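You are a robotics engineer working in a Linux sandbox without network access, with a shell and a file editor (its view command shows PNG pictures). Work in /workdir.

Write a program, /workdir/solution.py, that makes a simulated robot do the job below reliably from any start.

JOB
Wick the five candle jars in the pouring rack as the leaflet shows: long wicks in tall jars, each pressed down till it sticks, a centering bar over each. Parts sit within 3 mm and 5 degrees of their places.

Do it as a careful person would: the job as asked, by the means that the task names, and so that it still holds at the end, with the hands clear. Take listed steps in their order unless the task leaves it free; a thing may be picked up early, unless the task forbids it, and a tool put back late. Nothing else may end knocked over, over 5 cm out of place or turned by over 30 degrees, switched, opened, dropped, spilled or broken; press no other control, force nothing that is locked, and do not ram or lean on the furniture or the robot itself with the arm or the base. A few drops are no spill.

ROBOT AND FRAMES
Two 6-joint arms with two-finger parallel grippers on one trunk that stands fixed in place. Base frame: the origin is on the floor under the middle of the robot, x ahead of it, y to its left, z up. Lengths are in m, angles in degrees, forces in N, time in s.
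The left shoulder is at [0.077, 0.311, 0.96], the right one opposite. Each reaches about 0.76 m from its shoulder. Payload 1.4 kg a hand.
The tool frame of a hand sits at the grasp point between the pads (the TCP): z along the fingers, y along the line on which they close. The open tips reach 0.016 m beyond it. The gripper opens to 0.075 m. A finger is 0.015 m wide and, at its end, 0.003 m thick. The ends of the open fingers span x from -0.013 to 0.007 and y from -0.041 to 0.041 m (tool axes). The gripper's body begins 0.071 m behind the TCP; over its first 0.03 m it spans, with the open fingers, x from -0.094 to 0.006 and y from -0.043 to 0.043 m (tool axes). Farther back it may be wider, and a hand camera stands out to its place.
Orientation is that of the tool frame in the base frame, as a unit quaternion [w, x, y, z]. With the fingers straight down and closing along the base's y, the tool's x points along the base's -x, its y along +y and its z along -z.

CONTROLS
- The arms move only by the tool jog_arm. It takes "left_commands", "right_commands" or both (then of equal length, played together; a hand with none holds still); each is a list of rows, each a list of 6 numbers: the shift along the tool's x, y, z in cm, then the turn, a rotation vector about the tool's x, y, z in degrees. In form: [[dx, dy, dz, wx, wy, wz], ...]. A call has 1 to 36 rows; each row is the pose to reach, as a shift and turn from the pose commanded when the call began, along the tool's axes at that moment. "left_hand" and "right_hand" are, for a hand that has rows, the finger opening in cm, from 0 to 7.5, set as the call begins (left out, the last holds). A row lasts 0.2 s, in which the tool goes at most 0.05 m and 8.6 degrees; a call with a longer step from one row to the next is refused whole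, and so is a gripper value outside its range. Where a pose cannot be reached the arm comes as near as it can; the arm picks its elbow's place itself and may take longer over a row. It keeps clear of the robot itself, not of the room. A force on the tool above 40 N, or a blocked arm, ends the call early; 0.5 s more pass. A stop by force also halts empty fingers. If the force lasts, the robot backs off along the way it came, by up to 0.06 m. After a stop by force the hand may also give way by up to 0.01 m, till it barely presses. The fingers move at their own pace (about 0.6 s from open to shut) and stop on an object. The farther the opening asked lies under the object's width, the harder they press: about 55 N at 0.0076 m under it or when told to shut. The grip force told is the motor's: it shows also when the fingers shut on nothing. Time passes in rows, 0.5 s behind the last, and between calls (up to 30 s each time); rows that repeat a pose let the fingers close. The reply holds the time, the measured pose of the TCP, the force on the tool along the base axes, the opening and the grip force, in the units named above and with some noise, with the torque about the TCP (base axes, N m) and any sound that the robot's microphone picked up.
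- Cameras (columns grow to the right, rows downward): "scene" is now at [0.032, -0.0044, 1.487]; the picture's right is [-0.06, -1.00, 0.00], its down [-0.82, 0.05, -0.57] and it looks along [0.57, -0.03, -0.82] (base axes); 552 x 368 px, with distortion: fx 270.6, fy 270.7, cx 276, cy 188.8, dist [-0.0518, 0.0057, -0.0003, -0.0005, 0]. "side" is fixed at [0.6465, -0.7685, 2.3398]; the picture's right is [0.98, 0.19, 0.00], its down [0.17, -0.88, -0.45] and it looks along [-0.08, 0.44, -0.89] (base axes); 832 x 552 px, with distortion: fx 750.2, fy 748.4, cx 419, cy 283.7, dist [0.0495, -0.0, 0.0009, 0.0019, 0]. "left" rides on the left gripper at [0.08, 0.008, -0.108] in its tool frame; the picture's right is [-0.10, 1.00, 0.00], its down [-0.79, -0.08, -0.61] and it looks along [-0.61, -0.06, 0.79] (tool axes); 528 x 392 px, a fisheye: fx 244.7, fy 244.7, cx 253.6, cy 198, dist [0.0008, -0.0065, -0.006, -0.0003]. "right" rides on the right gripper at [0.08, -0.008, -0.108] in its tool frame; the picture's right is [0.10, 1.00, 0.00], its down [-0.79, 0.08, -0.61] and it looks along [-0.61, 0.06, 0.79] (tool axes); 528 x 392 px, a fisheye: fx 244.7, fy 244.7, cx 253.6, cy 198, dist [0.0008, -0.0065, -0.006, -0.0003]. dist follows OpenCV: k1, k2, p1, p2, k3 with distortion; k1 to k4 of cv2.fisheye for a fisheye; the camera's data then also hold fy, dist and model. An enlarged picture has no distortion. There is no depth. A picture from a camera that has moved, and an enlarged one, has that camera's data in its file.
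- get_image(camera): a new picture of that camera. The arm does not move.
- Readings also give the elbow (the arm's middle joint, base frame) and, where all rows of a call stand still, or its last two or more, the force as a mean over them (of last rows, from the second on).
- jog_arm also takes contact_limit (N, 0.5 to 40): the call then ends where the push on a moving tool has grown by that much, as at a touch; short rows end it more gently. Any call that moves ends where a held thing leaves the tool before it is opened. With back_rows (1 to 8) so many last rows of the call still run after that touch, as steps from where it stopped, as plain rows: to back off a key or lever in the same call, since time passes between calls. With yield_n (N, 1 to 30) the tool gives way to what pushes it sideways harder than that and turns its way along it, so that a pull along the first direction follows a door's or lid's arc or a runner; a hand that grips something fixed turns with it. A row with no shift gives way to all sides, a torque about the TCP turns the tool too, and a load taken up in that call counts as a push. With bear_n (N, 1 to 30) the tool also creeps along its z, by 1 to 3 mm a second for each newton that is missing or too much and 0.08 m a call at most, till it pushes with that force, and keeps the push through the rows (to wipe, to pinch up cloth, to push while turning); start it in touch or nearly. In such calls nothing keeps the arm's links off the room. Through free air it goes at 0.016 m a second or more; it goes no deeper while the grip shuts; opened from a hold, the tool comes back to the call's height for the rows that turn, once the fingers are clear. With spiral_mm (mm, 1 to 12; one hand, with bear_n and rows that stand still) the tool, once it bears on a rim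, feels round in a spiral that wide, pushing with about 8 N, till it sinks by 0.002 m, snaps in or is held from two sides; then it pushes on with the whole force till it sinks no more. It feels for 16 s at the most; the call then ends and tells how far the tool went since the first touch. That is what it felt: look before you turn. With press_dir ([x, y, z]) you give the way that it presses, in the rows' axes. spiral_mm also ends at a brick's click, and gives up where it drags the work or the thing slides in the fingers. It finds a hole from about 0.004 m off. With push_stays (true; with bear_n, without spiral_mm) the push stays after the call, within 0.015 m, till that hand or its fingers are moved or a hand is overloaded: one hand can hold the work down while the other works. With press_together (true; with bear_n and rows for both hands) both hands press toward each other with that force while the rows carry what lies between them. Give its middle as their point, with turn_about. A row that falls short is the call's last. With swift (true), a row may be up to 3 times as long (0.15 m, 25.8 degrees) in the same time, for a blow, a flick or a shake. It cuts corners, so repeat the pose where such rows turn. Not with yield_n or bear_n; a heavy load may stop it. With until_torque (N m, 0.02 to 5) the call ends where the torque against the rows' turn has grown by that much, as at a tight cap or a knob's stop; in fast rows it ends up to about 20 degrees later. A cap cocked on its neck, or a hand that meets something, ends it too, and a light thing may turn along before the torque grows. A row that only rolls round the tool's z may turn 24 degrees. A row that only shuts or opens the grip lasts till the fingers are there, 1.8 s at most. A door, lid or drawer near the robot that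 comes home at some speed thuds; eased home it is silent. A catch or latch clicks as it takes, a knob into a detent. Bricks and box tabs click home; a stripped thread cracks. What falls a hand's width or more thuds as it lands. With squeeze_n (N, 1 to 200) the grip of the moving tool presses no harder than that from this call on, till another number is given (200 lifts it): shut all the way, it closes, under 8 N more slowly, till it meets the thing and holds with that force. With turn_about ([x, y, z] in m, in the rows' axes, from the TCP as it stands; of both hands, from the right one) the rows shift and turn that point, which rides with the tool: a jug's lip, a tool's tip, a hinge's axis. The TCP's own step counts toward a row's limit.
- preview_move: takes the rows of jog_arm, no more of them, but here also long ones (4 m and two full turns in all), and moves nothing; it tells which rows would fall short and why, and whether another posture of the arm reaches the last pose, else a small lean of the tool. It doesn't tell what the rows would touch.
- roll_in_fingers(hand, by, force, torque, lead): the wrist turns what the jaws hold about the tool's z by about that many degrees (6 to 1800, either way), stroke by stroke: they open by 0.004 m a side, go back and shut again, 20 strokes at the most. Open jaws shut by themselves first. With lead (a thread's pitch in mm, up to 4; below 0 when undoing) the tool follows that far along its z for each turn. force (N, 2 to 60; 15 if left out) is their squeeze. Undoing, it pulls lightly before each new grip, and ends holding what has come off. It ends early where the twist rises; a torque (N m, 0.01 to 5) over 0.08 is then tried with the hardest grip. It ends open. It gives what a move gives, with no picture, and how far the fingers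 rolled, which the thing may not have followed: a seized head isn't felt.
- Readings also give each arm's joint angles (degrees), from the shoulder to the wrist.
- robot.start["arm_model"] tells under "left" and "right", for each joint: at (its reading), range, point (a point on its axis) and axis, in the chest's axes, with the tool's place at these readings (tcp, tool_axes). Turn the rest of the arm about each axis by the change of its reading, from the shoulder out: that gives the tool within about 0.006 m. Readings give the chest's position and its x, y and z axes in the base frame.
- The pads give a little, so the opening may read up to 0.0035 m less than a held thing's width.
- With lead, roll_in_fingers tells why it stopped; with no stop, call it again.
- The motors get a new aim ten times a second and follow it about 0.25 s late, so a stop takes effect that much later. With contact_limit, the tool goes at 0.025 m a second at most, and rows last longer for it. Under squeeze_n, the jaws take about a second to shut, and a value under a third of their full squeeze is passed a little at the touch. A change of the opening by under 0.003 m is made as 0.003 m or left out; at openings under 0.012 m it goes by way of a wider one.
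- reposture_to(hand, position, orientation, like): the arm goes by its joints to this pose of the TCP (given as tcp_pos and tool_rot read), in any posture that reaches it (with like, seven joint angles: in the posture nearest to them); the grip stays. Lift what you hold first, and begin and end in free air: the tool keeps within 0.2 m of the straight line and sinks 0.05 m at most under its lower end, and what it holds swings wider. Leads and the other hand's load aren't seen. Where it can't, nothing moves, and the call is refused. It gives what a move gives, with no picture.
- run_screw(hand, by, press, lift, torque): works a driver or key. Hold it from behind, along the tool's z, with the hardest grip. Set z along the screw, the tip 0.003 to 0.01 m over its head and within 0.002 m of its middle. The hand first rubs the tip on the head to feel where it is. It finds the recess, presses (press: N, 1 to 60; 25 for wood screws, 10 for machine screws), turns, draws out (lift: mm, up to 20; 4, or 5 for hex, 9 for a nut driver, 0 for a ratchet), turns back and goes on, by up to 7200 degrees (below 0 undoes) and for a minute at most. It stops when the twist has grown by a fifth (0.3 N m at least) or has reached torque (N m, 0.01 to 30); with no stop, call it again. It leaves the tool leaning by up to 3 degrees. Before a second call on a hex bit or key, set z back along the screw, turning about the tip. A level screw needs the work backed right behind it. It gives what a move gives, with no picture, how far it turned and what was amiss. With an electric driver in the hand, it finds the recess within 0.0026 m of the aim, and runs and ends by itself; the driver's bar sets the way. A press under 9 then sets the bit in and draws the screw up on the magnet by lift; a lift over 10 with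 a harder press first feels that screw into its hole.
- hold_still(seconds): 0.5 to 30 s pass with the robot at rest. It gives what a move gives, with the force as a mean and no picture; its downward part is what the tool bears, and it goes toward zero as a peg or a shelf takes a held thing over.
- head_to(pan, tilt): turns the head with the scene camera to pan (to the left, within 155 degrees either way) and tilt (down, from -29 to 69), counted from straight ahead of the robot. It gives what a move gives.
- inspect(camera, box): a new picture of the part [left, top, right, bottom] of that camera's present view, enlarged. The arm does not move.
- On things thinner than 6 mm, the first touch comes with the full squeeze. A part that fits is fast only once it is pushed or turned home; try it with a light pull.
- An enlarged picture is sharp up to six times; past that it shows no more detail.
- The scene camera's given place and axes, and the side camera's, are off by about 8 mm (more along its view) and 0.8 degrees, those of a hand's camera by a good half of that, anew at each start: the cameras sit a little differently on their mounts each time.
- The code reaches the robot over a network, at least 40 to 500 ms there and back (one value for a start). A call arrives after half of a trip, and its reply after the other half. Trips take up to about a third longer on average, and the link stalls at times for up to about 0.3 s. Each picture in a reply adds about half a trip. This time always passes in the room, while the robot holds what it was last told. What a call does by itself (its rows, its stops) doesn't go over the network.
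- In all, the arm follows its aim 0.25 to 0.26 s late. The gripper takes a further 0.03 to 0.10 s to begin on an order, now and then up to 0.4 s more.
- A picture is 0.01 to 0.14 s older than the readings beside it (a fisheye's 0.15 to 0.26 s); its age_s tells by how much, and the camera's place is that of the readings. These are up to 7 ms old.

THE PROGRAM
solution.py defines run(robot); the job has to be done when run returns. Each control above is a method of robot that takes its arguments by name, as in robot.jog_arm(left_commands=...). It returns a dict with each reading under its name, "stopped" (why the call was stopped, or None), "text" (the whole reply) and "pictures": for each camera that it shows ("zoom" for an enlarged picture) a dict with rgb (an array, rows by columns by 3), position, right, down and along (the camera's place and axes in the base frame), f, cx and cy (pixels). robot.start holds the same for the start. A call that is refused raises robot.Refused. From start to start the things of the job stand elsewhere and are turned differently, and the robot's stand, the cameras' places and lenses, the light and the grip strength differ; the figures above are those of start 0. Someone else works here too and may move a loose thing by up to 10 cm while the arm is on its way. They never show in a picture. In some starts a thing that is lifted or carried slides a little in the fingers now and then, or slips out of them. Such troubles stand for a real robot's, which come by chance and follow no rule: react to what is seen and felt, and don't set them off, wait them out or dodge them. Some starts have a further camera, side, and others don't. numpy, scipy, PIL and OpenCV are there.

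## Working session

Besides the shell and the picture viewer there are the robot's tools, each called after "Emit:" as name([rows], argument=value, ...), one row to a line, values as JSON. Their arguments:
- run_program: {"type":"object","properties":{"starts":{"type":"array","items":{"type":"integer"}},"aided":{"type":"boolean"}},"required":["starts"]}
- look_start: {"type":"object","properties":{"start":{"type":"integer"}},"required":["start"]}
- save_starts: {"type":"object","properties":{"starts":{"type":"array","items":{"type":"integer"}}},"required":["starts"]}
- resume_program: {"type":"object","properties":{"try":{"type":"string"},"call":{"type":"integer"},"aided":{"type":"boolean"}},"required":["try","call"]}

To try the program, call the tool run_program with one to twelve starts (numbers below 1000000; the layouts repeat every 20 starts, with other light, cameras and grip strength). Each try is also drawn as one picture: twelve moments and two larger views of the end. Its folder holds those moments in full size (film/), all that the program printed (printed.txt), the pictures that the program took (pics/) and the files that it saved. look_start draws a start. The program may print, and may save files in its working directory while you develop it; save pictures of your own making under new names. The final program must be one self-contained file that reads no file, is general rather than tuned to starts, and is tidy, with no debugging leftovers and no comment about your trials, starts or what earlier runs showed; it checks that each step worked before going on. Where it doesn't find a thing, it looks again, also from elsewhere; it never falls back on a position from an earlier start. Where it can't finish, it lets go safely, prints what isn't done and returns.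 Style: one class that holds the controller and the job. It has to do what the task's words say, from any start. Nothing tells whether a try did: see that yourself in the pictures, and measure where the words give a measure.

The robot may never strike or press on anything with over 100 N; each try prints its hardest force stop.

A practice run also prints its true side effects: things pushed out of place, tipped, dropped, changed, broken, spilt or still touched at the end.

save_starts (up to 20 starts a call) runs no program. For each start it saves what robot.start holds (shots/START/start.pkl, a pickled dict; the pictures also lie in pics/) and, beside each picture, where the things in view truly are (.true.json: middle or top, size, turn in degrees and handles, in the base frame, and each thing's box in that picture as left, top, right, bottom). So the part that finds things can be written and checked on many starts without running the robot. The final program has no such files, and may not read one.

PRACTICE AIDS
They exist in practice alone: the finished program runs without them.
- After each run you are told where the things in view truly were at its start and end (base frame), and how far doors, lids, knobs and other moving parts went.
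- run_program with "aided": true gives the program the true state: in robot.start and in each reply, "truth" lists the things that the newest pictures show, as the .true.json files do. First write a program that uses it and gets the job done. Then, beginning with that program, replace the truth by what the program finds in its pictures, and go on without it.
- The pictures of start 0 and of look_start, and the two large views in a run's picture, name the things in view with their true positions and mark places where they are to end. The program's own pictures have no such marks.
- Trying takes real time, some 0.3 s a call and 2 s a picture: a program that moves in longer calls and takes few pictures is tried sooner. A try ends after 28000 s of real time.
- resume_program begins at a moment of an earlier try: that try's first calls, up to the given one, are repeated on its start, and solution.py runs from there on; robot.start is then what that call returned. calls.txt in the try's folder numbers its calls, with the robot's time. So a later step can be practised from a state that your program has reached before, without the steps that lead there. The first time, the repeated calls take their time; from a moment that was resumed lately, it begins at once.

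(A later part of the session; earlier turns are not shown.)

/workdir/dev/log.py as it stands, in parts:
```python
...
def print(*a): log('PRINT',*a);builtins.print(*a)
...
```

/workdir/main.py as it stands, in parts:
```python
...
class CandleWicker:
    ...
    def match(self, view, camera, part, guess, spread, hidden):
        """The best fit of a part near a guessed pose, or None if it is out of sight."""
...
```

```bash
cd /workdir && awk 'NR>=1820 && NR<=2125' runs/019_start432/out.txt | grep -v "^      err" | grep -vE "short (jar|wick): True" | cut -c1-160 | head -220
```

```text
      bar: True q0.85/s12/v0.81 d (-0.1 -0.2 -0.1) (-0.2 -0.1 -0.2) now (504.3 -16.8 840.2) t1.1 y2.2
  SINK bar rise 40.0 0.0270 0.0015 0.0006 [2737s t1396]
    jog right n2  t1399 at (504.5 -18.2 857.0) lag (-1.6 1.8 1.9) (0.2 -0.3 0.3) F (-1.1 -0.7 0.8) w 0.0653 
    jog right n2  t1400 at (504.9 -18.1 858.2) lag (-1.3 2.6 3.1) (0.2 -0.5 0.2) F (3.4 0.9 -0.7) w 0.0653 
    jog right n2  t1402 at (505.8 -19.3 857.6) lag (-0.3 2.3 2.5) (0.2 -0.6 0.1) F (0.9 -0.9 0.3) w 0.0653 
    jog right n2  t1403 at (504.4 -20.0 855.8) lag (-1.2 1.9 2.2) (0.2 -0.4 0.2) F (-5.3 -2.7 -0.1) w 0.0653 
    jog right n2  t1404 at (504.2 -20.4 854.3) lag (-1.5 1.4 2.2) (0.1 -0.1 0.1) F (-2.1 0.2 0.3) w 0.0653 
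    jog right n2  t1405 at (504.2 -20.5 854.3) lag (-1.8 1.0 2.2) (0.1 -0.1 0.1) F (-1.7 -0.2 -0.2) w 0.0653 
    jog right n2  t1406 at (505.4 -19.9 853.5) lag (-1.0 1.3 1.4) (0.1 -0.2 0.2) F (-2.6 0.2 -0.2) w 0.0653 
    jog right n2  t1407 at (505.7 -20.2 853.1) lag (-0.4 1.0 2.5) (0.0 -0.0 -0.0) F (-6.6 -1.8 -0.5) w 0.0653 
    jog right n2  t1408 at (505.4 -19.7 853.4) lag (-0.3 1.4 2.8) (0.0 0.0 -0.1) F (-0.5 -0.4 0.4) w 0.0653 
    jog right n2  t1410 at (505.0 -19.7 851.3) lag (-0.5 1.4 2.2) (-0.0 -0.1 -0.0) F (1.2 0.9 -0.1) w 0.0653 
    jog right n2  t1411 at (504.6 -19.6 849.9) lag (-0.8 1.6 2.4) (-0.0 0.0 -0.0) F (-0.6 -0.7 -0.1) w 0.0653 
    jog right n2  t1412 at (504.9 -19.6 849.5) lag (-0.6 1.6 3.4) (0.1 -0.1 0.0) F (0.2 0.2 -0.4) w 0.0653 
    jog right n2  t1413 at (504.7 -19.3 848.3) lag (-0.8 2.1 3.7) (0.1 -0.0 0.0) F (-2.1 -0.9 0.7) w 0.0653 
    jog right n2  t1414 at (504.9 -19.6 848.5) lag (-0.7 2.1 3.9) (-0.0 -0.1 -0.0) F (0.0 0.2 -0.2) w 0.0653 
    jog right n2  t1415 at (505.3 -19.9 846.7) lag (-0.3 1.9 3.6) (-0.0 -0.1 -0.1) F (-0.8 0.3 0.1) w 0.0653 
    jog right n2  t1416 at (505.8 -19.6 845.4) lag (0.5 2.1 3.8) (-0.0 -0.1 -0.1) F (-0.9 -0.2 0.3) w 0.0653 
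    jog right n2  t1418 at (505.0 -19.5 844.0) lag (0.1 2.3 2.4) (-0.1 -0.1 -0.1) F (2.0 1.1 -0.4) w 0.0653 
  -> sink True risen 27.4
  SINK bar rise 25.0 0.0070 0.0050 0.0020 [2762s t1418]
    jog right n2  t1419 at (504.8 -19.2 840.5) lag (0.0 2.8 4.0) (0.1 -0.3 -0.1) F (1.1 -0.2 1.2) w 0.0653 
    jog right n2  t1420 at (504.2 -19.9 835.6) lag (-0.6 2.4 4.0) (0.1 -0.3 -0.1) F (2.2 0.1 -0.2) w 0.0653 
    jog right n2  t1421 at (504.9 -21.0 829.2) lag (-0.2 1.3 2.6) (0.1 0.0 -0.2) F (-6.6 -1.0 -0.1) w 0.0653 
    jog right n3  t1422 at (505.2 -19.7 825.9) lag (0.2 2.0 4.3) (-0.0 -0.0 -0.1) F (-0.8 -0.3 -0.4) w 0.0653 
    jog right n2  t1424 at (505.2 -19.9 823.0) lag (0.4 1.8 3.6) (-0.0 0.0 -0.2) F (0.2 -0.4 0.7) w 0.0653 
  -> sink True risen 6.4
  SINK bar rise 2.7 -0.0150 0.0040 [2770s t1424]
    jog right n2  t1425 at (505.0 -20.0 820.0) lag (0.3 1.7 4.7) (-0.0 0.1 -0.2) F (0.0 -0.8 1.7) w 0.0653 
    jog right n2  t1426 at (505.0 -19.8 819.9) lag (0.4 1.9 8.6) (0.1 0.1 -0.2) F (0.1 0.0 1.3) w 0.0653 
    jog right n2  t1427 at (504.9 -18.6 820.1) lag (0.3 3.0 12.8) (0.8 0.0 -0.0) F (0.9 0.2 3.8) w 0.0653 
  -> sink False risen 3.5
  BEAR_DOWN bar rise -9.3  0.0020 [2782s t1427]
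    jog right n14  t1431 at (505.2 -20.1 819.3) lag (6.6 8.3 17.6) (2.9 -1.5 -0.0) F (0.3 0.1 3.0) w 0.0653 
  BEAR_DOWN bar rise 0.0  [2794s t1431]
    jog right n3  t1432 at (504.9 -19.6 819.6) lag (4.2 6.5 13.0) (2.0 -0.9 0.0) F (0.3 0.2 2.5) w 0.0653 
  -> seat_part False risen 3.0
    jog right n6  t1434 at (504.4 -20.0 832.6) lag (-0.3 1.8 -6.9) (0.1 0.8 -0.1) F (-0.3 0.4 -1.5) w 0.0653 
  SEAT_PART bar rise 23.0 2 0.0050 1 [2806s t1434]
  SINK bar rise 23.0 0.0120 0.0100 0.0015 [2806s t1434]
    jog right n2  t1435 at (504.2 -19.0 832.9) lag (-0.5 2.7 -2.6) (0.2 0.6 -0.0) F (6.6 2.5 -1.1) w 0.0653 
    jog right n2  t1436 at (504.8 -20.5 830.2) lag (-0.3 1.6 -1.0) (0.3 0.7 -0.2) F (-0.2 0.5 0.4) w 0.0653 
    jog right n2  t1437 at (506.1 -21.2 829.6) lag (1.0 0.7 0.1) (0.4 0.5 -0.2) F (4.9 2.3 -0.8) w 0.0653 
    jog right n2  t1438 at (504.5 -19.7 827.5) lag (-0.0 1.6 -2.1) (0.3 0.6 -0.1) F (3.0 2.1 -0.2) w 0.0653 
  -> sink True risen 10.9
    view 211 left f1075 grain 0.018 call 750
      short wick: None - d (0.0 0.0 0.0) (0.0 0.0 0.0) now (504.3 -19.3 762.9) t0.2 y-133.2
      bar: True q0.74/s3/v0.34 - d (0.0 -0.5 0.1) (0.1 -0.0 0.0) now (504.2 -19.7 811.7) t0.4 y1.8
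    view 212 right f872 grain 0.015 call 751
      bar: True q0.84/s11/v0.71 d (-0.1 -0.1 -0.1) (-0.0 -0.0 -0.0) now (503.7 -18.9 811.7) t0.5 y1.7
  SINK bar rise 13.0 0.0000 0.0015 0.0006 [2828s t1438]
    jog right n2  t1442 at (504.6 -20.2 827.0) lag (-0.2 1.0 -1.1) (0.1 0.5 -0.0) F (0.3 -0.3 0.5) w 0.0653 
    jog right n2  t1443 at (504.5 -19.9 827.1) lag (-0.4 1.0 -1.0) (0.1 0.5 0.0) F (-0.6 0.1 -0.6) w 0.0653 
    jog right n2  t1444 at (504.7 -19.6 827.2) lag (-0.3 1.1 0.6) (0.2 0.5 0.0) F (0.4 0.1 -0.8) w 0.0653 
    jog right n2  t1445 at (505.2 -19.1 827.2) lag (0.1 1.6 2.1) (0.2 0.3 0.0) F (0.1 1.1 -0.2) w 0.0653 
    jog right n2  t1446 at (505.2 -19.1 827.2) lag (0.3 1.8 2.1) (0.2 0.2 0.1) F (0.8 -0.2 0.9) w 0.0653 
    jog right n2  t1447 at (504.2 -19.5 825.3) lag (-0.5 1.7 0.2) (0.2 0.4 0.1) F (1.1 0.9 0.1) w 0.0653 
    jog right n2  t1448 at (504.3 -19.8 824.8) lag (-0.6 1.4 1.2) (0.2 0.3 0.1) F (0.8 1.0 -0.5) w 0.0653 
    jog right n2  t1450 at (504.9 -19.7 824.6) lag (-0.3 1.4 2.5) (0.2 0.2 0.2) F (-0.7 0.2 0.7) w 0.0653 
    jog right n2  t1451 at (505.1 -19.4 824.0) lag (0.0 1.7 3.4) (0.2 -0.1 0.1) F (1.4 0.4 -0.2) w 0.0653 
    jog right n2  t1452 at (505.1 -20.0 822.3) lag (0.2 1.2 3.2) (0.3 0.1 0.2) F (-1.3 -0.7 0.8) w 0.0653 
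    jog right n2  t1453 at (505.0 -19.9 821.1) lag (0.3 1.1 3.5) (0.2 0.1 0.1) F (-0.3 -0.3 0.5) w 0.0653 
    jog right n2  t1454 at (505.4 -19.9 821.0) lag (0.8 1.0 4.9) (0.3 -0.1 0.2) F (0.2 -1.1 0.6) w 0.0653 
    jog right n2  t1455 at (505.2 -19.4 820.5) lag (0.9 1.4 4.4) (0.3 -0.2 0.2) F (0.1 1.2 -0.5) w 0.0653 
    jog right n2  t1456 at (505.5 -19.6 820.2) lag (1.4 1.3 5.6) (0.3 -0.3 0.2) F (0.6 0.0 1.3) w 0.0653 
    jog right n2  t1458 at (505.4 -19.3 820.2) lag (1.7 1.6 5.6) (0.5 -0.4 0.1) F (1.7 0.5 1.7) w 0.0653 
    jog right n2  t1459 at (505.4 -19.3 820.2) lag (2.0 1.8 5.6) (0.5 -0.5 0.1) F (1.4 0.6 2.3) w 0.0653 
    jog right n2  t1460 at (505.0 -18.9 820.0) lag (1.9 2.4 6.9) (0.6 -0.5 -0.2) F (0.2 0.8 -0.4) w 0.0653 
    jog right n2  t1461 at (505.0 -18.9 820.0) lag (2.0 2.7 6.9) (0.7 -0.5 -0.3) F (-1.1 -1.1 1.2) w 0.0653 
    jog right n2  t1462 at (505.5 -19.4 820.2) lag (2.6 2.6 7.1) (0.8 -0.5 0.0) F (2.9 0.7 1.5) w 0.0653 
    jog right n2  t1463 at (504.8 -18.6 819.8) lag (2.3 3.5 8.2) (0.9 -0.8 0.1) F (-1.6 -0.9 3.1) w 0.0653 
    jog right n2  t1465 at (505.2 -19.1 820.0) lag (2.7 3.5 8.4) (1.0 -0.9 0.1) F (1.3 0.8 2.6) w 0.0653 
    jog right n2  t1466 at (505.0 -18.9 819.9) lag (2.8 3.9 8.3) (1.1 -0.9 0.1) F (-1.1 -0.9 1.3) w 0.0653 
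    jog right n2  t1467 at (505.2 -19.2 819.8) lag (3.1 4.0 9.7) (1.1 -1.0 0.2) F (-0.9 -0.2 1.6) w 0.0653 
    jog right n2  t1468 at (505.3 -19.3 819.7) lag (3.2 3.9 11.1) (1.1 -0.9 0.0) F (1.6 0.0 2.8) w 0.0653 
    jog right n2  t1469 at (505.2 -19.1 819.5) lag (3.1 4.0 12.5) (1.2 -0.9 0.2) F (1.9 0.2 3.0) w 0.0653 
    jog right n2  t1470 at (505.2 -18.9 819.5) lag (3.1 4.2 14.0) (1.2 -0.9 0.2) F (1.1 -0.1 3.7) w 0.0653 
  -> sink False risen 2.9
  BEAR_DOWN bar rise -11.0  0.0030 [2919s t1470]
    jog right n15  t1474 at (504.3 -19.4 818.7) lag (11.4 13.9 24.4) (4.0 -2.6 0.2) F (3.7 1.7 6.1) w 0.0653 
  BEAR_DOWN bar rise 0.0  [2935s t1474]
    jog right n4  t1476 at (504.3 -19.6 819.4) lag (6.2 8.0 12.8) (2.2 -1.4 -0.0) F (2.4 0.9 3.0) w 0.0653 
  -> seat_part False risen 2.8
    jog right n6  t1478 at (501.7 -22.2 835.4) lag (-0.5 1.1 -4.2) (0.3 0.4 -0.3) F (-0.7 -0.9 -1.3) w 0.0653 
  SEAT_PART bar rise 23.0 2 0.0050 2 [2949s t1478]
  SINK bar rise 23.0 0.0120 0.0100 0.0015 [2949s t1478]
    jog right n3  t1479 at (503.3 -21.1 833.7) lag (1.1 2.2 0.8) (0.5 -0.1 -0.2) F (1.1 0.1 0.1) w 0.0653 
    jog right n2  t1480 at (503.4 -21.0 834.0) lag (0.5 1.6 1.1) (0.4 0.1 -0.3) F (-1.7 -0.3 -0.7) w 0.0653 
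    jog right n2  t1481 at (504.2 -20.6 835.0) lag (0.5 1.3 2.2) (0.4 -0.1 0.0) F (-2.3 0.6 -1.1) w 0.0653 
    jog right n3  t1483 at (504.4 -20.2 830.0) lag (0.4 1.2 3.7) (0.3 -0.1 0.0) F (5.5 1.5 -0.2) w 0.0653 
    jog right n2  t1484 at (504.1 -20.0 828.5) lag (-0.1 1.1 3.7) (0.2 0.1 0.1) F (-0.5 -1.0 0.0) w 0.0653 
  -> sink True risen 11.9
    view 213 left f1077 grain 0.018 call 786
      short wick: None - d (0.0 0.0 0.0) (0.0 0.0 0.0) now (504.3 -19.2 762.9) t0.1 y-133.2
      bar: True q0.75/s3/v0.36 d (0.0 0.0 0.0) (0.2 -0.0 0.0) now (503.6 -19.7 812.6) t0.4 y1.8
    view 214 right f871 grain 0.015 call 787
      bar: True q0.88/s9/v0.73 d (-0.0 -0.1 -0.0) (-0.0 -0.1 0.0) now (503.2 -19.0 812.5) t0.4 y1.7
  SINK bar rise 8.3 0.0000 0.0015 0.0006 [2979s t1484]
    jog right n2  t1486 at (504.1 -19.7 826.5) lag (-0.5 1.1 3.1) (0.3 0.2 0.1) F (-4.1 -2.8 -0.6) w 0.0653 
    jog right n2  t1488 at (504.4 -20.2 826.6) lag (-0.6 0.5 3.2) (0.2 0.3 0.2) F (-1.6 -0.8 1.3) w 0.0653 
    jog right n2  t1489 at (504.7 -19.4 826.3) lag (-0.5 1.0 2.9) (0.1 0.3 0.2) F (-1.3 -0.6 -0.6) w 0.0653 
    jog right n2  t1490 at (504.8 -19.9 822.3) lag (-0.5 0.6 0.4) (0.1 0.3 0.2) F (2.1 0.2 0.0) w 0.0653 
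    jog right n2  t1491 at (505.3 -19.3 821.5) lag (-0.0 1.0 1.1) (0.2 0.2 0.2) F (0.8 0.7 0.1) w 0.0653 
    jog right n2  t1492 at (505.0 -19.4 820.2) lag (-0.1 1.0 1.3) (0.2 0.2 0.2) F (1.4 0.8 -0.1) w 0.0653 
    jog right n2  t1494 at (505.0 -19.4 820.2) lag (-0.1 1.0 2.8) (0.2 0.2 0.3) F (1.3 0.6 1.6) w 0.0653 
    jog right n2  t1495 at (505.1 -19.3 820.0) lag (0.1 1.2 4.0) (0.2 0.2 0.3) F (0.6 -1.1 2.6) w 0.0653 
    jog right n2  t1496 at (505.1 -19.1 820.1) lag (0.2 1.5 5.6) (0.3 0.1 0.3) F (1.5 0.6 2.1) w 0.0653 
    jog right n2  t1497 at (505.1 -18.9 820.0) lag (0.4 1.9 7.0) (0.3 0.0 0.3) F (1.5 0.1 3.8) w 0.0653 
    jog right n2  t1498 at (505.1 -18.9 820.0) lag (0.5 2.2 7.0) (0.4 0.0 0.3) F (0.4 0.5 1.7) w 0.0653 
    jog right n2  t1499 at (505.1 -18.9 820.0) lag (0.6 2.5 7.0) (0.4 -0.2 0.3) F (0.9 0.2 3.6) w 0.0653 
    jog right n2  t1500 at (504.9 -18.5 819.6) lag (0.6 3.2 8.1) (0.6 -0.2 0.0) F (-3.5 -1.8 1.7) w 0.0653 
    jog right n2  t1502 at (505.1 -18.8 819.9) lag (0.8 3.3 8.4) (0.7 -0.3 -0.1) F (-1.9 -1.1 3.1) w 0.0653 
    jog right n2  t1503 at (505.4 -19.4 819.9) lag (1.3 3.0 8.4) (0.7 -0.3 -0.2) F (-1.1 -0.1 1.5) w 0.0653 
    jog right n2  t1504 at (505.5 -19.3 819.9) lag (1.7 3.2 9.9) (1.0 -0.4 -0.3) F (1.5 0.2 3.0) w 0.0653 
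    jog right n2  t1505 at (505.0 -18.9 819.8) lag (1.5 3.7 9.8) (1.0 -0.5 -0.1) F (-0.4 -1.6 2.3) w 0.0653 
    jog right n2  t1506 at (504.9 -18.7 820.0) lag (1.5 4.2 10.0) (1.1 -0.6 -0.1) F (-0.2 -0.4 2.2) w 0.0653 
    jog right n2  t1507 at (505.1 -18.9 819.9) lag (1.8 4.4 11.4) (1.3 -0.7 -0.2) F (-2.5 -0.3 2.0) w 0.0653 
    jog right n2  t1508 at (505.2 -19.0 819.7) lag (1.9 4.3 12.8) (1.2 -0.6 -0.1) F (-2.1 -0.7 2.0) w 0.0653 
    jog right n2  t1510 at (505.3 -19.0 819.6) lag (2.0 4.3 14.2) (1.3 -0.7 -0.2) F (-1.3 -0.1 2.7) w 0.0653 
    jog right n2  t1511 at (505.0 -18.4 819.6) lag (1.7 4.9 15.7) (1.3 -0.6 -0.1) F (-1.4 -0.5 3.7) w 0.0653 
  -> sink False risen 3.0
  BEAR_DOWN bar rise -12.7  0.0040 [3068s t1511]
    jog right n16  t1515 at (505.0 -20.2 818.0) lag (13.9 16.7 30.7) (4.9 -3.2 0.0) F (2.3 1.1 7.4) w 0.0653 
  BEAR_DOWN bar rise 0.0  [3083s t1515]
    jog right n5  t1516 at (504.8 -20.3 819.4) lag (5.4 7.5 12.7) (2.3 -1.2 -0.1) F (1.1 0.5 3.1) w 0.0653 
  -> seat_part False risen 2.8
    jog right n6  t1518 at (503.7 -21.5 835.5) lag (0.3 1.9 -4.1) (0.3 0.5 -0.3) F (5.1 2.5 -1.1) w 0.0653 
  SEAT_PART bar rise 23.0 2 0.0050 3 [3098s t1518]
  SINK bar rise 23.0 0.0120 0.0100 0.0015 [3098s t1518]
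    jog right n3  t1520 at (504.0 -21.4 832.4) lag (0.6 2.0 -0.4) (0.3 0.3 -0.2) F (1.6 0.6 0.1) w 0.0653 
    jog right n2  t1521 at (504.2 -21.2 832.0) lag (0.3 1.3 -0.8) (0.5 0.1 -0.3) F (5.6 2.9 -1.0) w 0.0653 
    jog right n2  t1522 at (503.6 -20.1 831.5) lag (-0.7 1.6 -1.3) (0.3 0.3 -0.1) F (1.0 0.3 -0.2) w 0.0653 
    jog right n2  t1523 at (503.9 -20.1 831.3) lag (-1.0 1.2 1.4) (0.2 0.3 -0.2) F (-1.0 -0.8 0.7) w 0.0653 
    jog right n2  t1524 at (504.4 -20.2 830.6) lag (-1.0 0.8 3.3) (0.2 0.3 -0.2) F (-1.3 -1.1 0.4) w 0.0653 
    jog right n2  t1526 at (505.5 -19.5 828.6) lag (-0.2 1.1 3.3) (0.2 0.0 -0.3) F (-0.3 -0.3 -0.4) w 0.0653 
  -> sink True risen 11.9
    view 215 left f1077 grain 0.017 call 819
      short wick: None - d (0.0 0.0 0.0) (0.0 0.0 0.0) now (504.3 -19.2 762.9) t0.1 y-133.2
      bar: True q0.77/s4/v0.37 d (-0.1 0.2 -0.2) (0.2 -0.0 0.1) now (505.0 -19.1 812.4) t0.1 y1.7
    view 216 right f872 grain 0.015 call 820
      bar: True q0.80/s8/v0.72 d (0.0 -0.0 -0.1) (-0.1 0.1 -0.0) now (504.8 -18.3 812.6) t0.1 y1.7
  SINK bar rise 8.7 0.0000 0.0015 0.0006 [3124s t1526]
    jog right n2  t1528 at (505.4 -19.7 828.3) lag (0.1 0.9 4.3) (0.3 0.1 -0.1) F (-0.3 0.0 -0.7) w 0.0653 
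    jog right n2  t1529 at (505.1 -19.2 827.4) lag (0.1 1.2 3.4) (0.4 0.0 -0.1) F (0.9 0.8 0.4) w 0.0653 
    jog right n2  t1530 at (504.9 -19.6 825.9) lag (0.0 1.0 3.4) (0.4 -0.0 -0.0) F (0.1 0.3 -0.6) w 0.0653 
    jog right n2  t1532 at (504.9 -19.3 825.1) lag (0.1 1.2 4.1) (0.5 -0.2 -0.0) F (0.6 -0.5 0.1) w 0.0653 
    jog right n2  t1533 at (505.2 -19.3 824.6) lag (0.5 1.2 5.1) (0.5 -0.3 0.0) F (0.0 -0.3 0.3) w 0.0653 
    jog right n2  t1534 at (505.1 -19.5 823.2) lag (0.6 1.1 5.2) (0.5 -0.4 0.1) F (-0.4 0.3 1.2) w 0.0653 
    jog right n2  t1535 at (504.4 -19.7 819.9) lag (-0.0 1.0 3.4) (0.2 -0.1 0.1) F (-0.3 -0.3 0.6) w 0.0653 
    jog right n2  t1536 at (504.4 -19.6 819.8) lag (-0.3 0.9 4.8) (0.1 -0.1 0.1) F (-0.9 -0.9 -0.2) w 0.0653 
    jog right n2  t1537 at (504.5 -19.8 819.7) lag (-0.4 0.7 6.2) (0.1 -0.1 0.1) F (-0.3 0.0 0.7) w 0.0653 
    jog right n2  t1538 at (504.1 -18.7 819.8) lag (-0.9 1.6 7.9) (0.2 -0.1 0.2) F (-2.6 -1.9 1.4) w 0.0653 
    jog right n2  t1540 at (504.7 -19.3 819.8) lag (-0.6 1.2 7.9) (0.3 -0.2 0.0) F (-0.8 -1.1 1.2) w 0.0653 
    jog right n2  t1541 at (504.7 -19.2 819.7) lag (-0.6 1.4 9.3) (0.4 -0.2 0.0) F (-1.3 -0.6 2.5) w 0.0653 
    jog right n2  t1542 at (504.7 -18.9 819.7) lag (-0.6 1.8 10.8) (0.4 -0.2 0.2) F (-0.7 -0.8 3.1) w 0.0653 
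    jog right n2  t1543 at (505.0 -19.2 819.6) lag (-0.3 1.7 12.2) (0.5 -0.4 0.2) F (-0.2 -1.4 3.5) w 0.0653 
    jog right n2  t1544 at (505.0 -18.3 819.4) lag (-0.2 2.7 13.5) (0.6 -0.3 0.1) F (-3.2 -2.8 3.0) w 0.0653 
    jog right n2  t1545 at (505.1 -18.3 819.6) lag (-0.1 2.7 15.2) (0.8 -0.3 0.2) F (-0.5 -1.3 2.9) w 0.0653 
    jog right n2  t1546 at (505.2 -17.9 819.4) lag (0.0 3.1 16.5) (0.8 -0.3 0.2) F (-0.6 -1.4 4.6) w 0.0653 
    jog right n2  t1548 at (505.3 -17.8 819.5) lag (0.1 3.2 18.0) (1.0 -0.4 0.1) F (-0.1 -0.9 4.6) w 0.0653 
  -> sink False risen 2.7
  BEAR_DOWN bar rise -15.3  0.0050 [3180s t1548]
    jog right n16  t1552 at (505.0 -19.5 817.8) lag (15.4 18.6 37.3) (6.0 -3.7 0.1) F (2.3 1.0 7.6) w 0.0653 
  BEAR_DOWN bar rise 0.0  [3196s t1552]
    jog right n6  t1554 at (505.2 -19.0 819.4) lag (3.9 6.5 12.6) (2.2 -0.9 -0.0) F (2.8 0.3 2.7) w 0.0653 
  -> seat_part False risen 2.6
    jog right n6  t1556 at (504.1 -20.0 835.2) lag (-1.2 1.1 -4.6) (0.3 0.6 -0.3) F (0.5 0.1 -0.2) w 0.0653 
FAILURE ('bar', 2) RuntimeError("the bar doesn't go into its place") insert:2185 < fill:2225 < work:2320
PRINT the bar doesn't go into its place
CHECKPOINT 841 call 841
  EMPTY_HAND right [3210s t1556]
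  LIFT right [3210s t1556]
    jog right n4  t1557 at (503.5 -20.0 867.7) lag (-1.0 1.7 -1.3) (0.1 0.5 0.2) F (-5.0 -1.3 -0.6) w 0.0653 
    view 217 right f890 grain 0.017 call 843
      bar: True q0.83/s6/v0.81 d (0.0 -0.0 -0.1) (-0.1 0.0 0.0) now (502.5 -19.3 852.0) t1.7 y1.3
  PUT_DOWN right (280.0 76.2 750.0) t0.0 y45.0 [3216s t1557]
  BRING bar rise 102.0 0.0200 [3216s t1557]
  TRAVEL right (280.4 76.2 786.2) head-45 lean16 side1 [3216s t1557]
  PARK left [3216s t1557]
    jog left n21  t1563 at (290.0 439.1 969.0) lag (0.3 -0.7 -1.6) (0.2 0.2 -0.0) F (-1.0 -0.4 -0.4) w 0.0745 
    jog right n2  t1564 at (502.3 -19.7 872.9) lag (-1.3 0.4 -3.3) (-0.1 0.2 0.0) F (-0.4 -0.2 -0.8) w 0.0653 
    jog right n13  t1568 at (281.2 76.9 875.0) lag (0.7 0.6 -1.1) (-0.4 0.2 -0.6) F (1.2 1.2 -0.2) w 0.0653 
    jog right n5  t1570 at (282.6 79.2 790.7) lag (2.3 2.9 4.5) (0.1 -0.4 -0.4) F (0.3 0.5 -0.3) w 0.0653 
    view 218 right f890 grain 0.009 call 848
      bar: True q0.85/s7/v0.81 d (0.0 -0.0 -0.1) (-0.0 -0.1 0.0) now (282.0 79.6 774.5) t0.3 y44.6
```

```bash
cd /workdir && export OMP_NUM_THREADS=1; awk 'NR>=1740 && NR<=2300' runs/019_start432/out.txt | grep -E "FILL|PLAN|TRAVEL|INSERT|seat_part|SITS|PUT_DOWN|-> sink False" | cut -c1-170; python3 dev/vw.py 019_start432 211 212 215 216
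```

```text
  SITS bar 0 True [0.25 0.86]
  SITS bar 0 True [0.25 0.86]
FILL bar 2 [2674s t1350]
  PLAN right bar at (279.9 -294.5 750.1) t0.1 y57.6 cost 1.3 width 66 tool (280.4 -294.8 769.2) head-32 lean15 side-0  1s
  TRAVEL right (280.5 -294.8 814.2) head-32 lean15 side-0 [2675s t1350]
  INSERT right 2 [2692s t1368]
  TRAVEL right (504.0 -18.3 869.6) head-88 lean16 side0 [2697s t1369]
  -> sink False risen 3.5
  -> seat_part False risen 3.0
  -> sink False risen 2.9
  -> seat_part False risen 2.8
  -> sink False risen 3.0
  -> seat_part False risen 2.8
  -> sink False risen 2.7
  -> seat_part False risen 2.6
  PUT_DOWN right (280.0 76.2 750.0) t0.0 y45.0 [3216s t1557]
  TRAVEL right (280.4 76.2 786.2) head-45 lean16 side1 [3216s t1557]
  -> sink False risen 3.1
  TRAVEL right (482.6 -71.3 956.8) head75 lean-20 side0 [3259s t1585]
  SITS short jar 2 True [0.69 0.13]
  SITS short wick 2 True [0.8  0.01]
  SITS short jar 2 True [0.69 0.13]
  SITS short wick 2 True [0.8  0.01]
FILL bar 2 [3267s t1592]
  PLAN right bar at (279.9 76.1 750.2) t0.0 y45.1 cost 1.5 width 66 tool (285.1 71.0 769.5) head135 lean-30 side-0  1s
  TRAVEL right (285.1 71.0 814.5) head135 lean-30 side-0 [3268s t1592]
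  INSERT right 2 [3281s t1607]
  TRAVEL right (504.6 -25.0 869.5) head92 lean-30 side-0 [3286s t1608]
  -> sink False risen -0.1
  -> seat_part True risen -0.1
```

View /workdir/v/a.png

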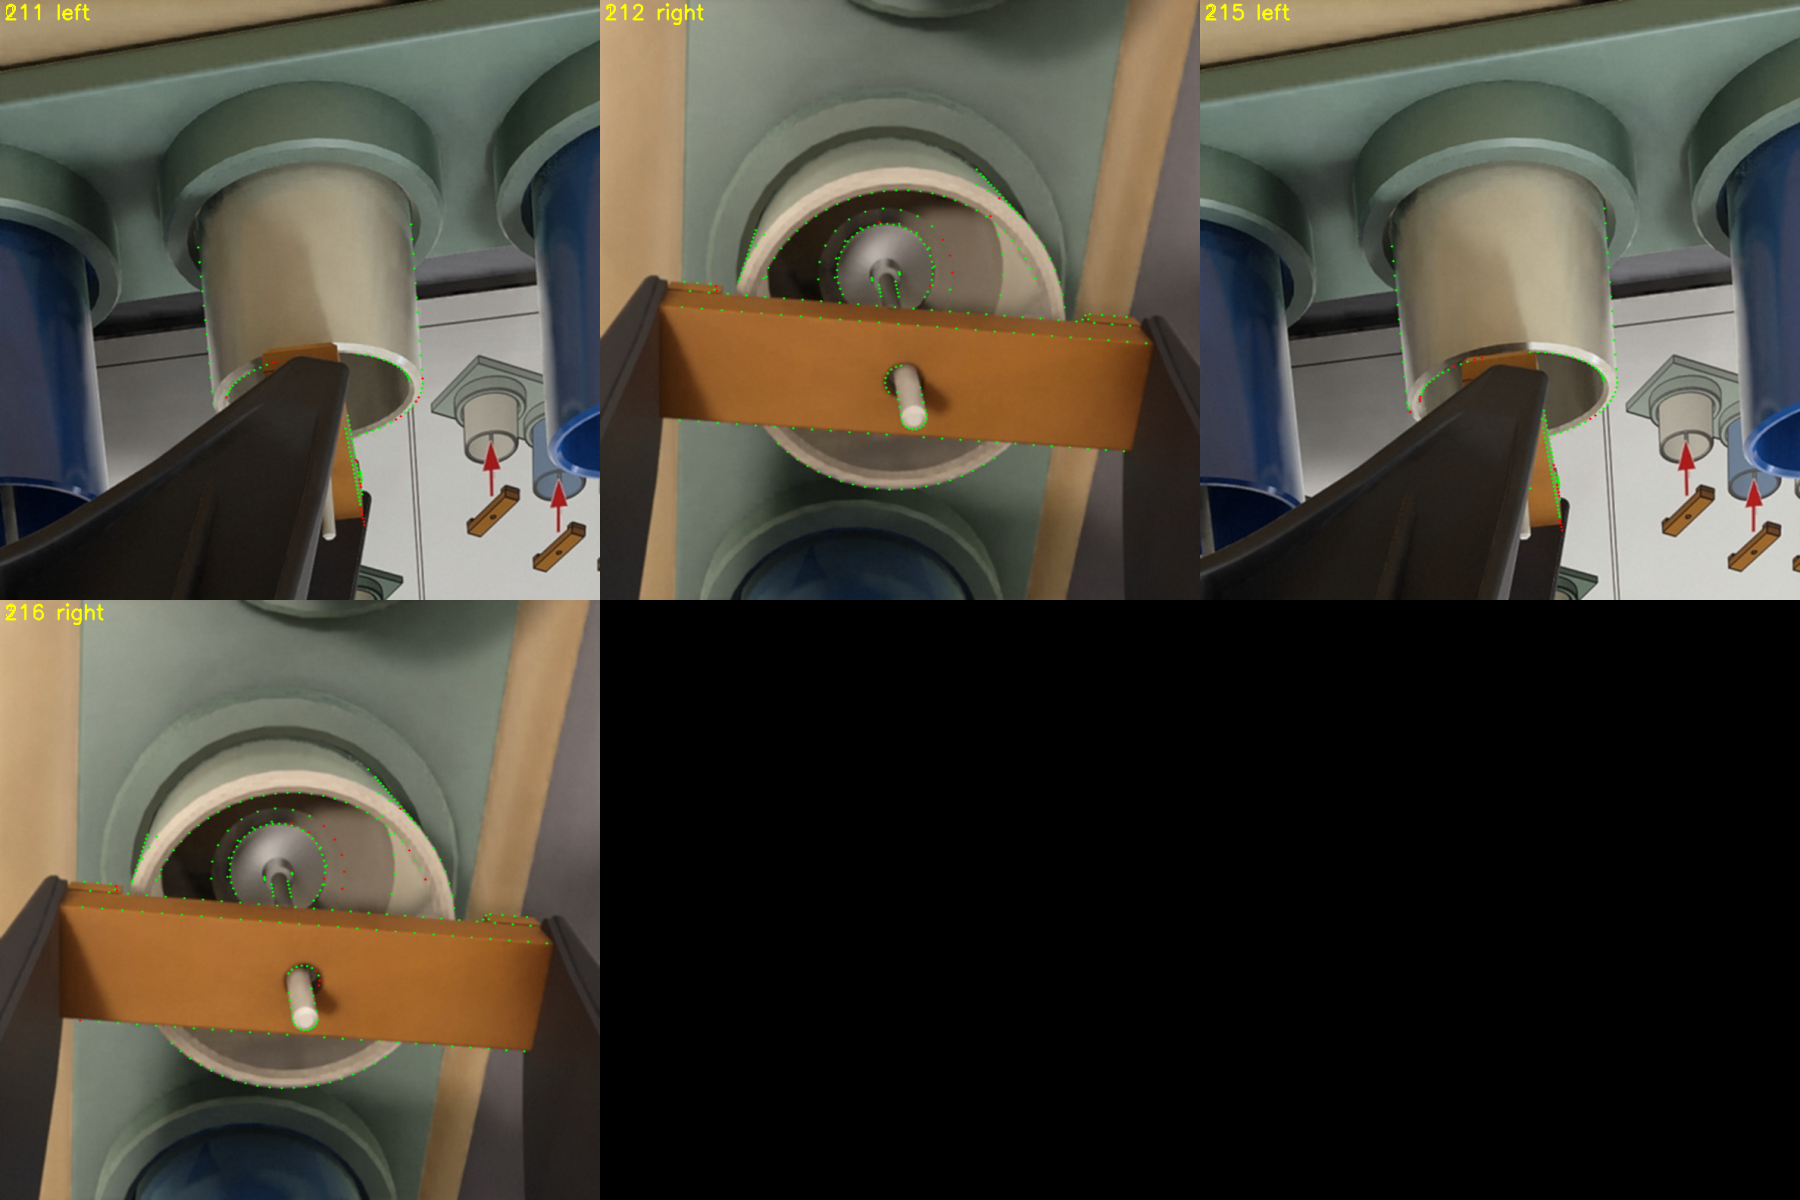

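```bash
cd /workdir && export OMP_NUM_THREADS=1; n=$(grep -n "^FILL bar 2" runs/019_start432/out.txt | head -1 | cut -d: -f1); sed -n "$n,1821p" runs/019_start432/out.txt | cut -c1-170; grep -h -A0 -- "-> seat_part" runs/01[6-9]*/out.txt | awk '{print $3,$5}' | awk '{b=int($2*2+100.5)/2-50; c[$1" "b]++} END{for(k in c)print k,c[k]}' | sort -k1,1 -k2,2n
```

```text
FILL bar 2 [2674s t1350]
  PLAN right bar at (279.9 -294.5 750.1) t0.1 y57.6 cost 1.3 width 66 tool (280.4 -294.8 769.2) head-32 lean15 side-0  1s
  PICK  [2675s t1350]
  TRAVEL right (280.5 -294.8 814.2) head-32 lean15 side-0 [2675s t1350]
    jog right n2  t1354 at (507.6 -173.1 872.1) lag (0.6 -0.7 -2.2) (-0.1 0.1 -0.1) F (1.0 0.4 0.2) w 0.075 
    jog right n14  t1358 at (281.8 -294.4 875.6) lag (1.4 0.4 1.1) (-0.2 0.2 -0.4) F (2.2 0.3 0.6) w 0.075 
    jog right n4  t1359 at (282.0 -294.7 816.8) lag (1.5 0.1 2.5) (-0.2 -0.5 -0.4) F (-1.4 1.1 0.7) w 0.075 
    view 202 right f1147 grain 0.008 call 694
      reconsider bar (279.9 -294.5 750.1) t0.1 y57.6 ['74/0.93', '22/0.50', '56/0.66', '23/0.55']
      bar: True q0.93/s2/v1.00 d (-0.1 0.0 0.1) (0.0 0.0 -0.0) now (279.8 -294.5 750.1) t0.1 y57.6
    jog right n2  t1362 at (281.5 -294.1 794.4) lag (1.2 0.7 2.6) (-0.0 -0.4 0.1) F (-0.6 1.0 0.9) w 0.075 
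      err (1.1 0.7 2.6) (-0.0 -0.4 0.1) push trim (0.0 0.0 0.0)
    view 203 right f1035 grain 0.008 call 696
      bar: True q0.92/s3/v1.00 d (-0.0 0.0 0.0) (-0.0 -0.0 0.0) now (279.8 -294.5 750.1) t0.1 y57.6
    jog right n2  t1363 at (281.0 -294.6 772.0) lag (0.8 0.2 2.7) (-0.0 -0.5 -0.0) F (-0.3 -0.5 1.0) w 0.075 
      err (0.7 0.2 2.7) (-0.0 -0.5 -0.0) push trim (0.0 0.0 0.0)
    jog right n1  t1364 at (280.7 -293.8 769.8) lag (0.7 1.1 2.3) (-0.0 -0.5 0.1) F (-0.1 -0.9 0.1) w 0.075 
      err (0.4 1.0 0.4) (-0.0 -0.5 0.1) push trim (-0.3 -0.1 -1.9)
    view 204 right f916 grain 0.009 call 699
      bar: True q0.92/s1/v1.00 d (-0.0 0.0 0.0) (-0.0 -0.0 0.0) now (279.8 -294.5 750.2) t0.1 y57.6
    jog right n1  t1366 at (280.6 -294.6 769.7) lag (0.6 0.3 2.2) (-0.1 -0.4 -0.1) F (0.5 -0.5 0.9) w 0.075 
      err (0.2 0.2 0.3) (-0.1 -0.4 -0.1) push trim (-0.3 -0.1 -1.9)
    jog right n1 {'right_hand': 0, 'squeeze_n': 40} t1368 at (279.8 -294.2 769.2) lag (-0.2 0.7 1.7) (-0.0 -0.2 0.0) F (-0.9 -0.8 1.4) w 0.0653 
  -> pick True
  INSERT right 2 [2692s t1368]
  LIFT right [2692s t1368]
    jog right n4  t1369 at (277.6 -293.4 792.3) lag (-1.8 0.8 -1.9) (0.1 0.3 0.0) F (-0.2 0.2 -0.2) w 0.0653 
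      err (-2.2 0.7 -1.8) (0.1 0.3 0.0) push trim (-0.3 -0.1 0.0)
    view 205 right f910 grain 0.009 call 703
      bar: True q0.90/s1/v0.83 d (0.8 -0.1 0.1) (-0.5 -0.5 0.1) now (278.0 -293.4 773.6) t0.6 y57.7
  BRING bar rise -50.5 0.0500 [2697s t1369]
  TRAVEL right (504.0 -18.3 869.6) head-88 lean16 side0 [2697s t1369]
  PARK left [2697s t1369]
    jog left n20  t1375 at (293.3 439.7 970.5) lag (3.0 -0.9 -0.0) (-0.4 -0.5 -0.2) F (0.2 0.3 1.4) w 0.0169 
    jog right n6  t1377 at (275.3 -292.9 895.5) lag (-2.4 0.3 -2.1) (-0.0 0.2 0.0) F (-0.4 -0.1 0.6) w 0.0653 
    jog right n17  t1381 at (504.4 -19.6 902.1) lag (0.5 -1.5 4.4) (-0.3 -0.6 0.1) F (-2.5 -1.1 -0.4) w 0.0653 
    jog right n3  t1383 at (506.4 -18.4 875.2) lag (2.3 -0.1 5.6) (-0.1 -0.9 0.1) F (0.6 0.0 0.0) w 0.0653 
    view 206 right f895 grain 0.015 call 708
      short jar: True q0.77/s3/v0.67 d (0.1 0.1 -0.0) (0.0 0.0 -0.0) now (504.3 -18.9 757.8) t0.0 y91.9
      short wick: True q0.76/s0/v0.85 d (-0.1 -0.0 -0.0) (0.0 0.0 -0.0) now (504.3 -18.9 763.1) t0.1 y-133.2
      bar: True q0.90/s0/v0.84 d (-0.0 -0.0 0.1) (-0.0 -0.1 0.0) now (506.7 -18.3 856.5) t0.9 y1.8
  POST_WATCH bar rise 50.0 0.0320 [2714s t1383]
    jog left n21  t1389 at (321.3 -24.5 947.4) lag (-0.6 0.8 0.6) (-0.0 0.3 -0.1) F (0.1 -1.0 0.5) w 0.0169 
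    jog left n1 {'left_hand': 7.5} t1390 at (321.9 -24.1 946.9) lag (0.1 1.1 -0.0) (-0.0 0.1 -0.1) F (0.0 0.8 -0.1) w 0.0745 
    view 207 left f879 grain 0.015 call 711
      short jar: True q0.77/s7/v0.69 d (-0.1 -0.1 0.0) (0.0 0.1 0.0) now (504.2 -19.1 757.8) t0.1 y91.9
      short wick: True q0.86/s2/v0.35 d (0.0 -0.0 -0.1) (0.1 0.0 -0.0) now (504.2 -19.1 762.9) t0.1 y-133.2
      bar: True q0.64/s5/v0.33 q0.81/s3/v0.29 d (0.2 1.6 2.5) (-0.3 1.6 -1.9) now (506.6 -17.8 858.6) t0.9 y-0.0
    view 208 right f895 grain 0.016 call 712
      short jar: True q0.76/s1/v0.67 d (0.0 -0.0 0.0) (0.0 0.0 -0.0) now (504.2 -19.1 757.8) t0.1 y91.9
      short wick: True q0.76/s0/v0.81 d (-0.0 0.0 -0.0) (0.0 0.0 -0.0) now (504.2 -19.1 762.9) t0.2 y-133.2
      bar: True q0.86/s18/v0.83 q0.91/s2/v0.83 d (-1.1 -0.8 -0.0) (-0.1 0.8 0.9) now (505.4 -17.5 858.4) t1.7 y0.8
  SEAT_PART bar rise 50.0 2 0.0320 0 [2727s t1390]
  SINK bar rise 50.0 0.0390 0.0100 0.0015 [2727s t1390]
    jog right n4  t1394 at (502.9 -19.2 853.0) lag (-1.5 0.0 -4.6) (-0.2 1.0 -0.5) F (1.9 0.8 -0.6) w 0.0653 
      err (-1.5 -0.0 -4.6) (-0.2 1.0 -0.5) push trim (0.0 0.0 0.0)
    jog right n2  t1395 at (502.8 -18.8 854.6) lag (-2.4 0.4 -3.0) (-0.3 0.9 -0.2) F (0.1 0.1 -0.1) w 0.0653 
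      err (-1.6 0.4 -3.0) (-0.2 0.6 -0.0) push trim (0.8 0.0 0.0)
    jog right n2  t1396 at (505.1 -19.1 855.3) lag (-0.9 0.2 -2.3) (-0.1 0.5 -0.4) F (0.7 1.2 0.1) w 0.0653 
      err (0.7 0.1 -2.4) (0.1 0.1 -0.2) push trim (1.6 -0.1 0.0)
  -> sink True risen 37.6
    view 209 left f967 grain 0.016 call 716
      short jar: True q0.77/s6/v0.69 d (-0.0 -0.0 0.0) (0.0 0.0 0.0) now (504.2 -19.1 757.8) t0.1 y91.9
      short wick: True q0.80/s0/v0.18 d (-0.0 0.0 0.0) (0.0 0.0 0.0) now (504.2 -19.1 762.9) t0.2 y-133.2
      bar: True q0.69/s19/v0.45 q0.74/s3/v0.42 d (0.2 1.1 1.2) (0.1 -1.2 0.9) now (505.3 -17.9 839.7) t1.1 y2.4
    view 210 right f890 grain 0.016 call 717
      short jar: True q0.78/s6/v0.60 d (0.1 -0.0 0.0) (-0.0 0.0 -0.0) now (504.3 -19.2 757.8) t0.2 y91.9
      short wick: True q0.75/s1/v0.68 d (0.0 -0.0 0.0) (-0.0 -0.0 -0.0) now (504.3 -19.3 762.9) t0.2 y-133.2
      bar: True q0.85/s12/v0.81 d (-0.1 -0.2 -0.1) (-0.2 -0.1 -0.2) now (504.3 -16.8 840.2) t1.1 y2.2
 0 830
False -5 1
False -4.5 2
False -3.5 1
False -2 2
False -1 1
False 0 1
False 0.5 1
False 2.5 1
False 3 3
False 6 2
False 6.5 2
False 7 13
False 7.5 22
False 8 13
False 8.5 11
False 26.5 2
False 27 1
False 27.5 2
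False 28 1
False 29.5 1
False 30 2
False 31.5 1
False 34 1
False 58.5 10
False 59 11
False 59.5 5
False 60 2
True -2 11
True -1.5 40
True -1 307
True -0.5 237
True 0 99
True 0.5 16
True 1 5
True 1.5 1
```

```bash
cd /workdir && export OMP_NUM_THREADS=1; python3 - <<'E'
import glob,re,numpy as np,collections
rows=collections.defaultdict(list)
for f in glob.glob('runs/01[6-9]_start*/out.txt'):
    holder=None;kind=None
    for l in open(f):
        m=re.match(r'FILL (\w+)',l)
        if m:kind=m[1]
        m=re.match(r'  INSERT (\w+)',l)
        if m:holder=m[1]
        if l.startswith(('  RELEASE','FAILURE')):holder=None
        m=re.match(r'    view (\d+) (\w+)',l)
        if m:eye=m[2];vn=m[1]
        m=re.match(r'      (?:\w+ )?(\w+): (\w+) (.*) d \((.*?)\) \((.*?)\)',l)
        if m and holder and m[1]==kind and eye!=holder and m[2]!='None':
            fits=re.findall(r'q([\d.]+)/s(\d+)/v([\d.]+)',m[3])
            d=np.array(list(map(float,m[4].split())))
            rows[kind].append((float(fits[0][2]),len(fits),np.linalg.norm(d),abs(d[2]),m[2]=='True',float(fits[0][0])))
for k,r in rows.items():
    r=np.array(r);print(k)
    for lo,hi in((0,.35),(.35,.45),(.45,.55),(.55,.7),(.7,1.01)):
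        s=r[(r[:,0]>=lo)&(r[:,0]<hi)]
        if len(s):print(f'  share {lo}-{hi} n{len(s)} q{np.median(s[:,5]):.2f} wider {np.mean(s[:,1]>1):.2f} false {np.sum(s[:,4]==0)} |d| 50/90/max',np.percentile(s[:,2],[50,90,100]).round(1),'dz',np.percentile(s[:,3],[50,90,100]).round(1))
E
grep -c -- "-> seat_part False risen \(58\|59\|60\)" runs/01[6-9]*/out.txt | grep -v ":0"
```

```text
jar
  share 0-0.35 n13 q0.80 wider 0.31 false 0 |d| 50/90/max [0.7 1.1 1.2] dz [0.3 0.7 0.7]
  share 0.35-0.45 n24 q0.79 wider 0.46 false 0 |d| 50/90/max [1.1 1.5 1.8] dz [0.5 1.1 1.5]
  share 0.45-0.55 n63 q0.74 wider 0.65 false 0 |d| 50/90/max [0.6 1.6 4.6] dz [0.3 0.7 2.1]
  share 0.55-0.7 n377 q0.76 wider 0.45 false 1 |d| 50/90/max [0.5 1.1 2.6] dz [0.2 0.6 1.4]
  share 0.7-1.01 n59 q0.80 wider 0.39 false 0 |d| 50/90/max [0.5 1.2 2.8] dz [0.3 0.5 1.2]
wick
  share 0-0.35 n100 q0.81 wider 0.32 false 0 |d| 50/90/max [0.3 0.9 2.4] dz [0.  0.1 2.2]
  share 0.7-1.01 n244 q0.77 wider 0.59 false 0 |d| 50/90/max [ 0.7  1.4 17.7] dz [ 0.4  1.1 16.2]
bar
  share 0-0.35 n17 q0.72 wider 0.71 false 0 |d| 50/90/max [0.5 0.9 3. ] dz [0.1 0.4 2.5]
  share 0.35-0.45 n26 q0.68 wider 0.77 false 0 |d| 50/90/max [0.5 0.9 1. ] dz [0.2 0.6 0.7]
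  share 0.45-0.55 n47 q0.69 wider 0.85 false 0 |d| 50/90/max [0.4 1.4 2.2] dz [0.2 0.5 1.2]
  share 0.55-0.7 n103 q0.73 wider 0.58 false 0 |d| 50/90/max [0.4 1.  1.8] dz [0.2 0.8 1.6]
  share 0.7-1.01 n277 q0.71 wider 0.77 false 0 |d| 50/90/max [0.5 1.2 6.3] dz [0.2 0.7 5.1]
runs/017_start76/out.txt:28
```

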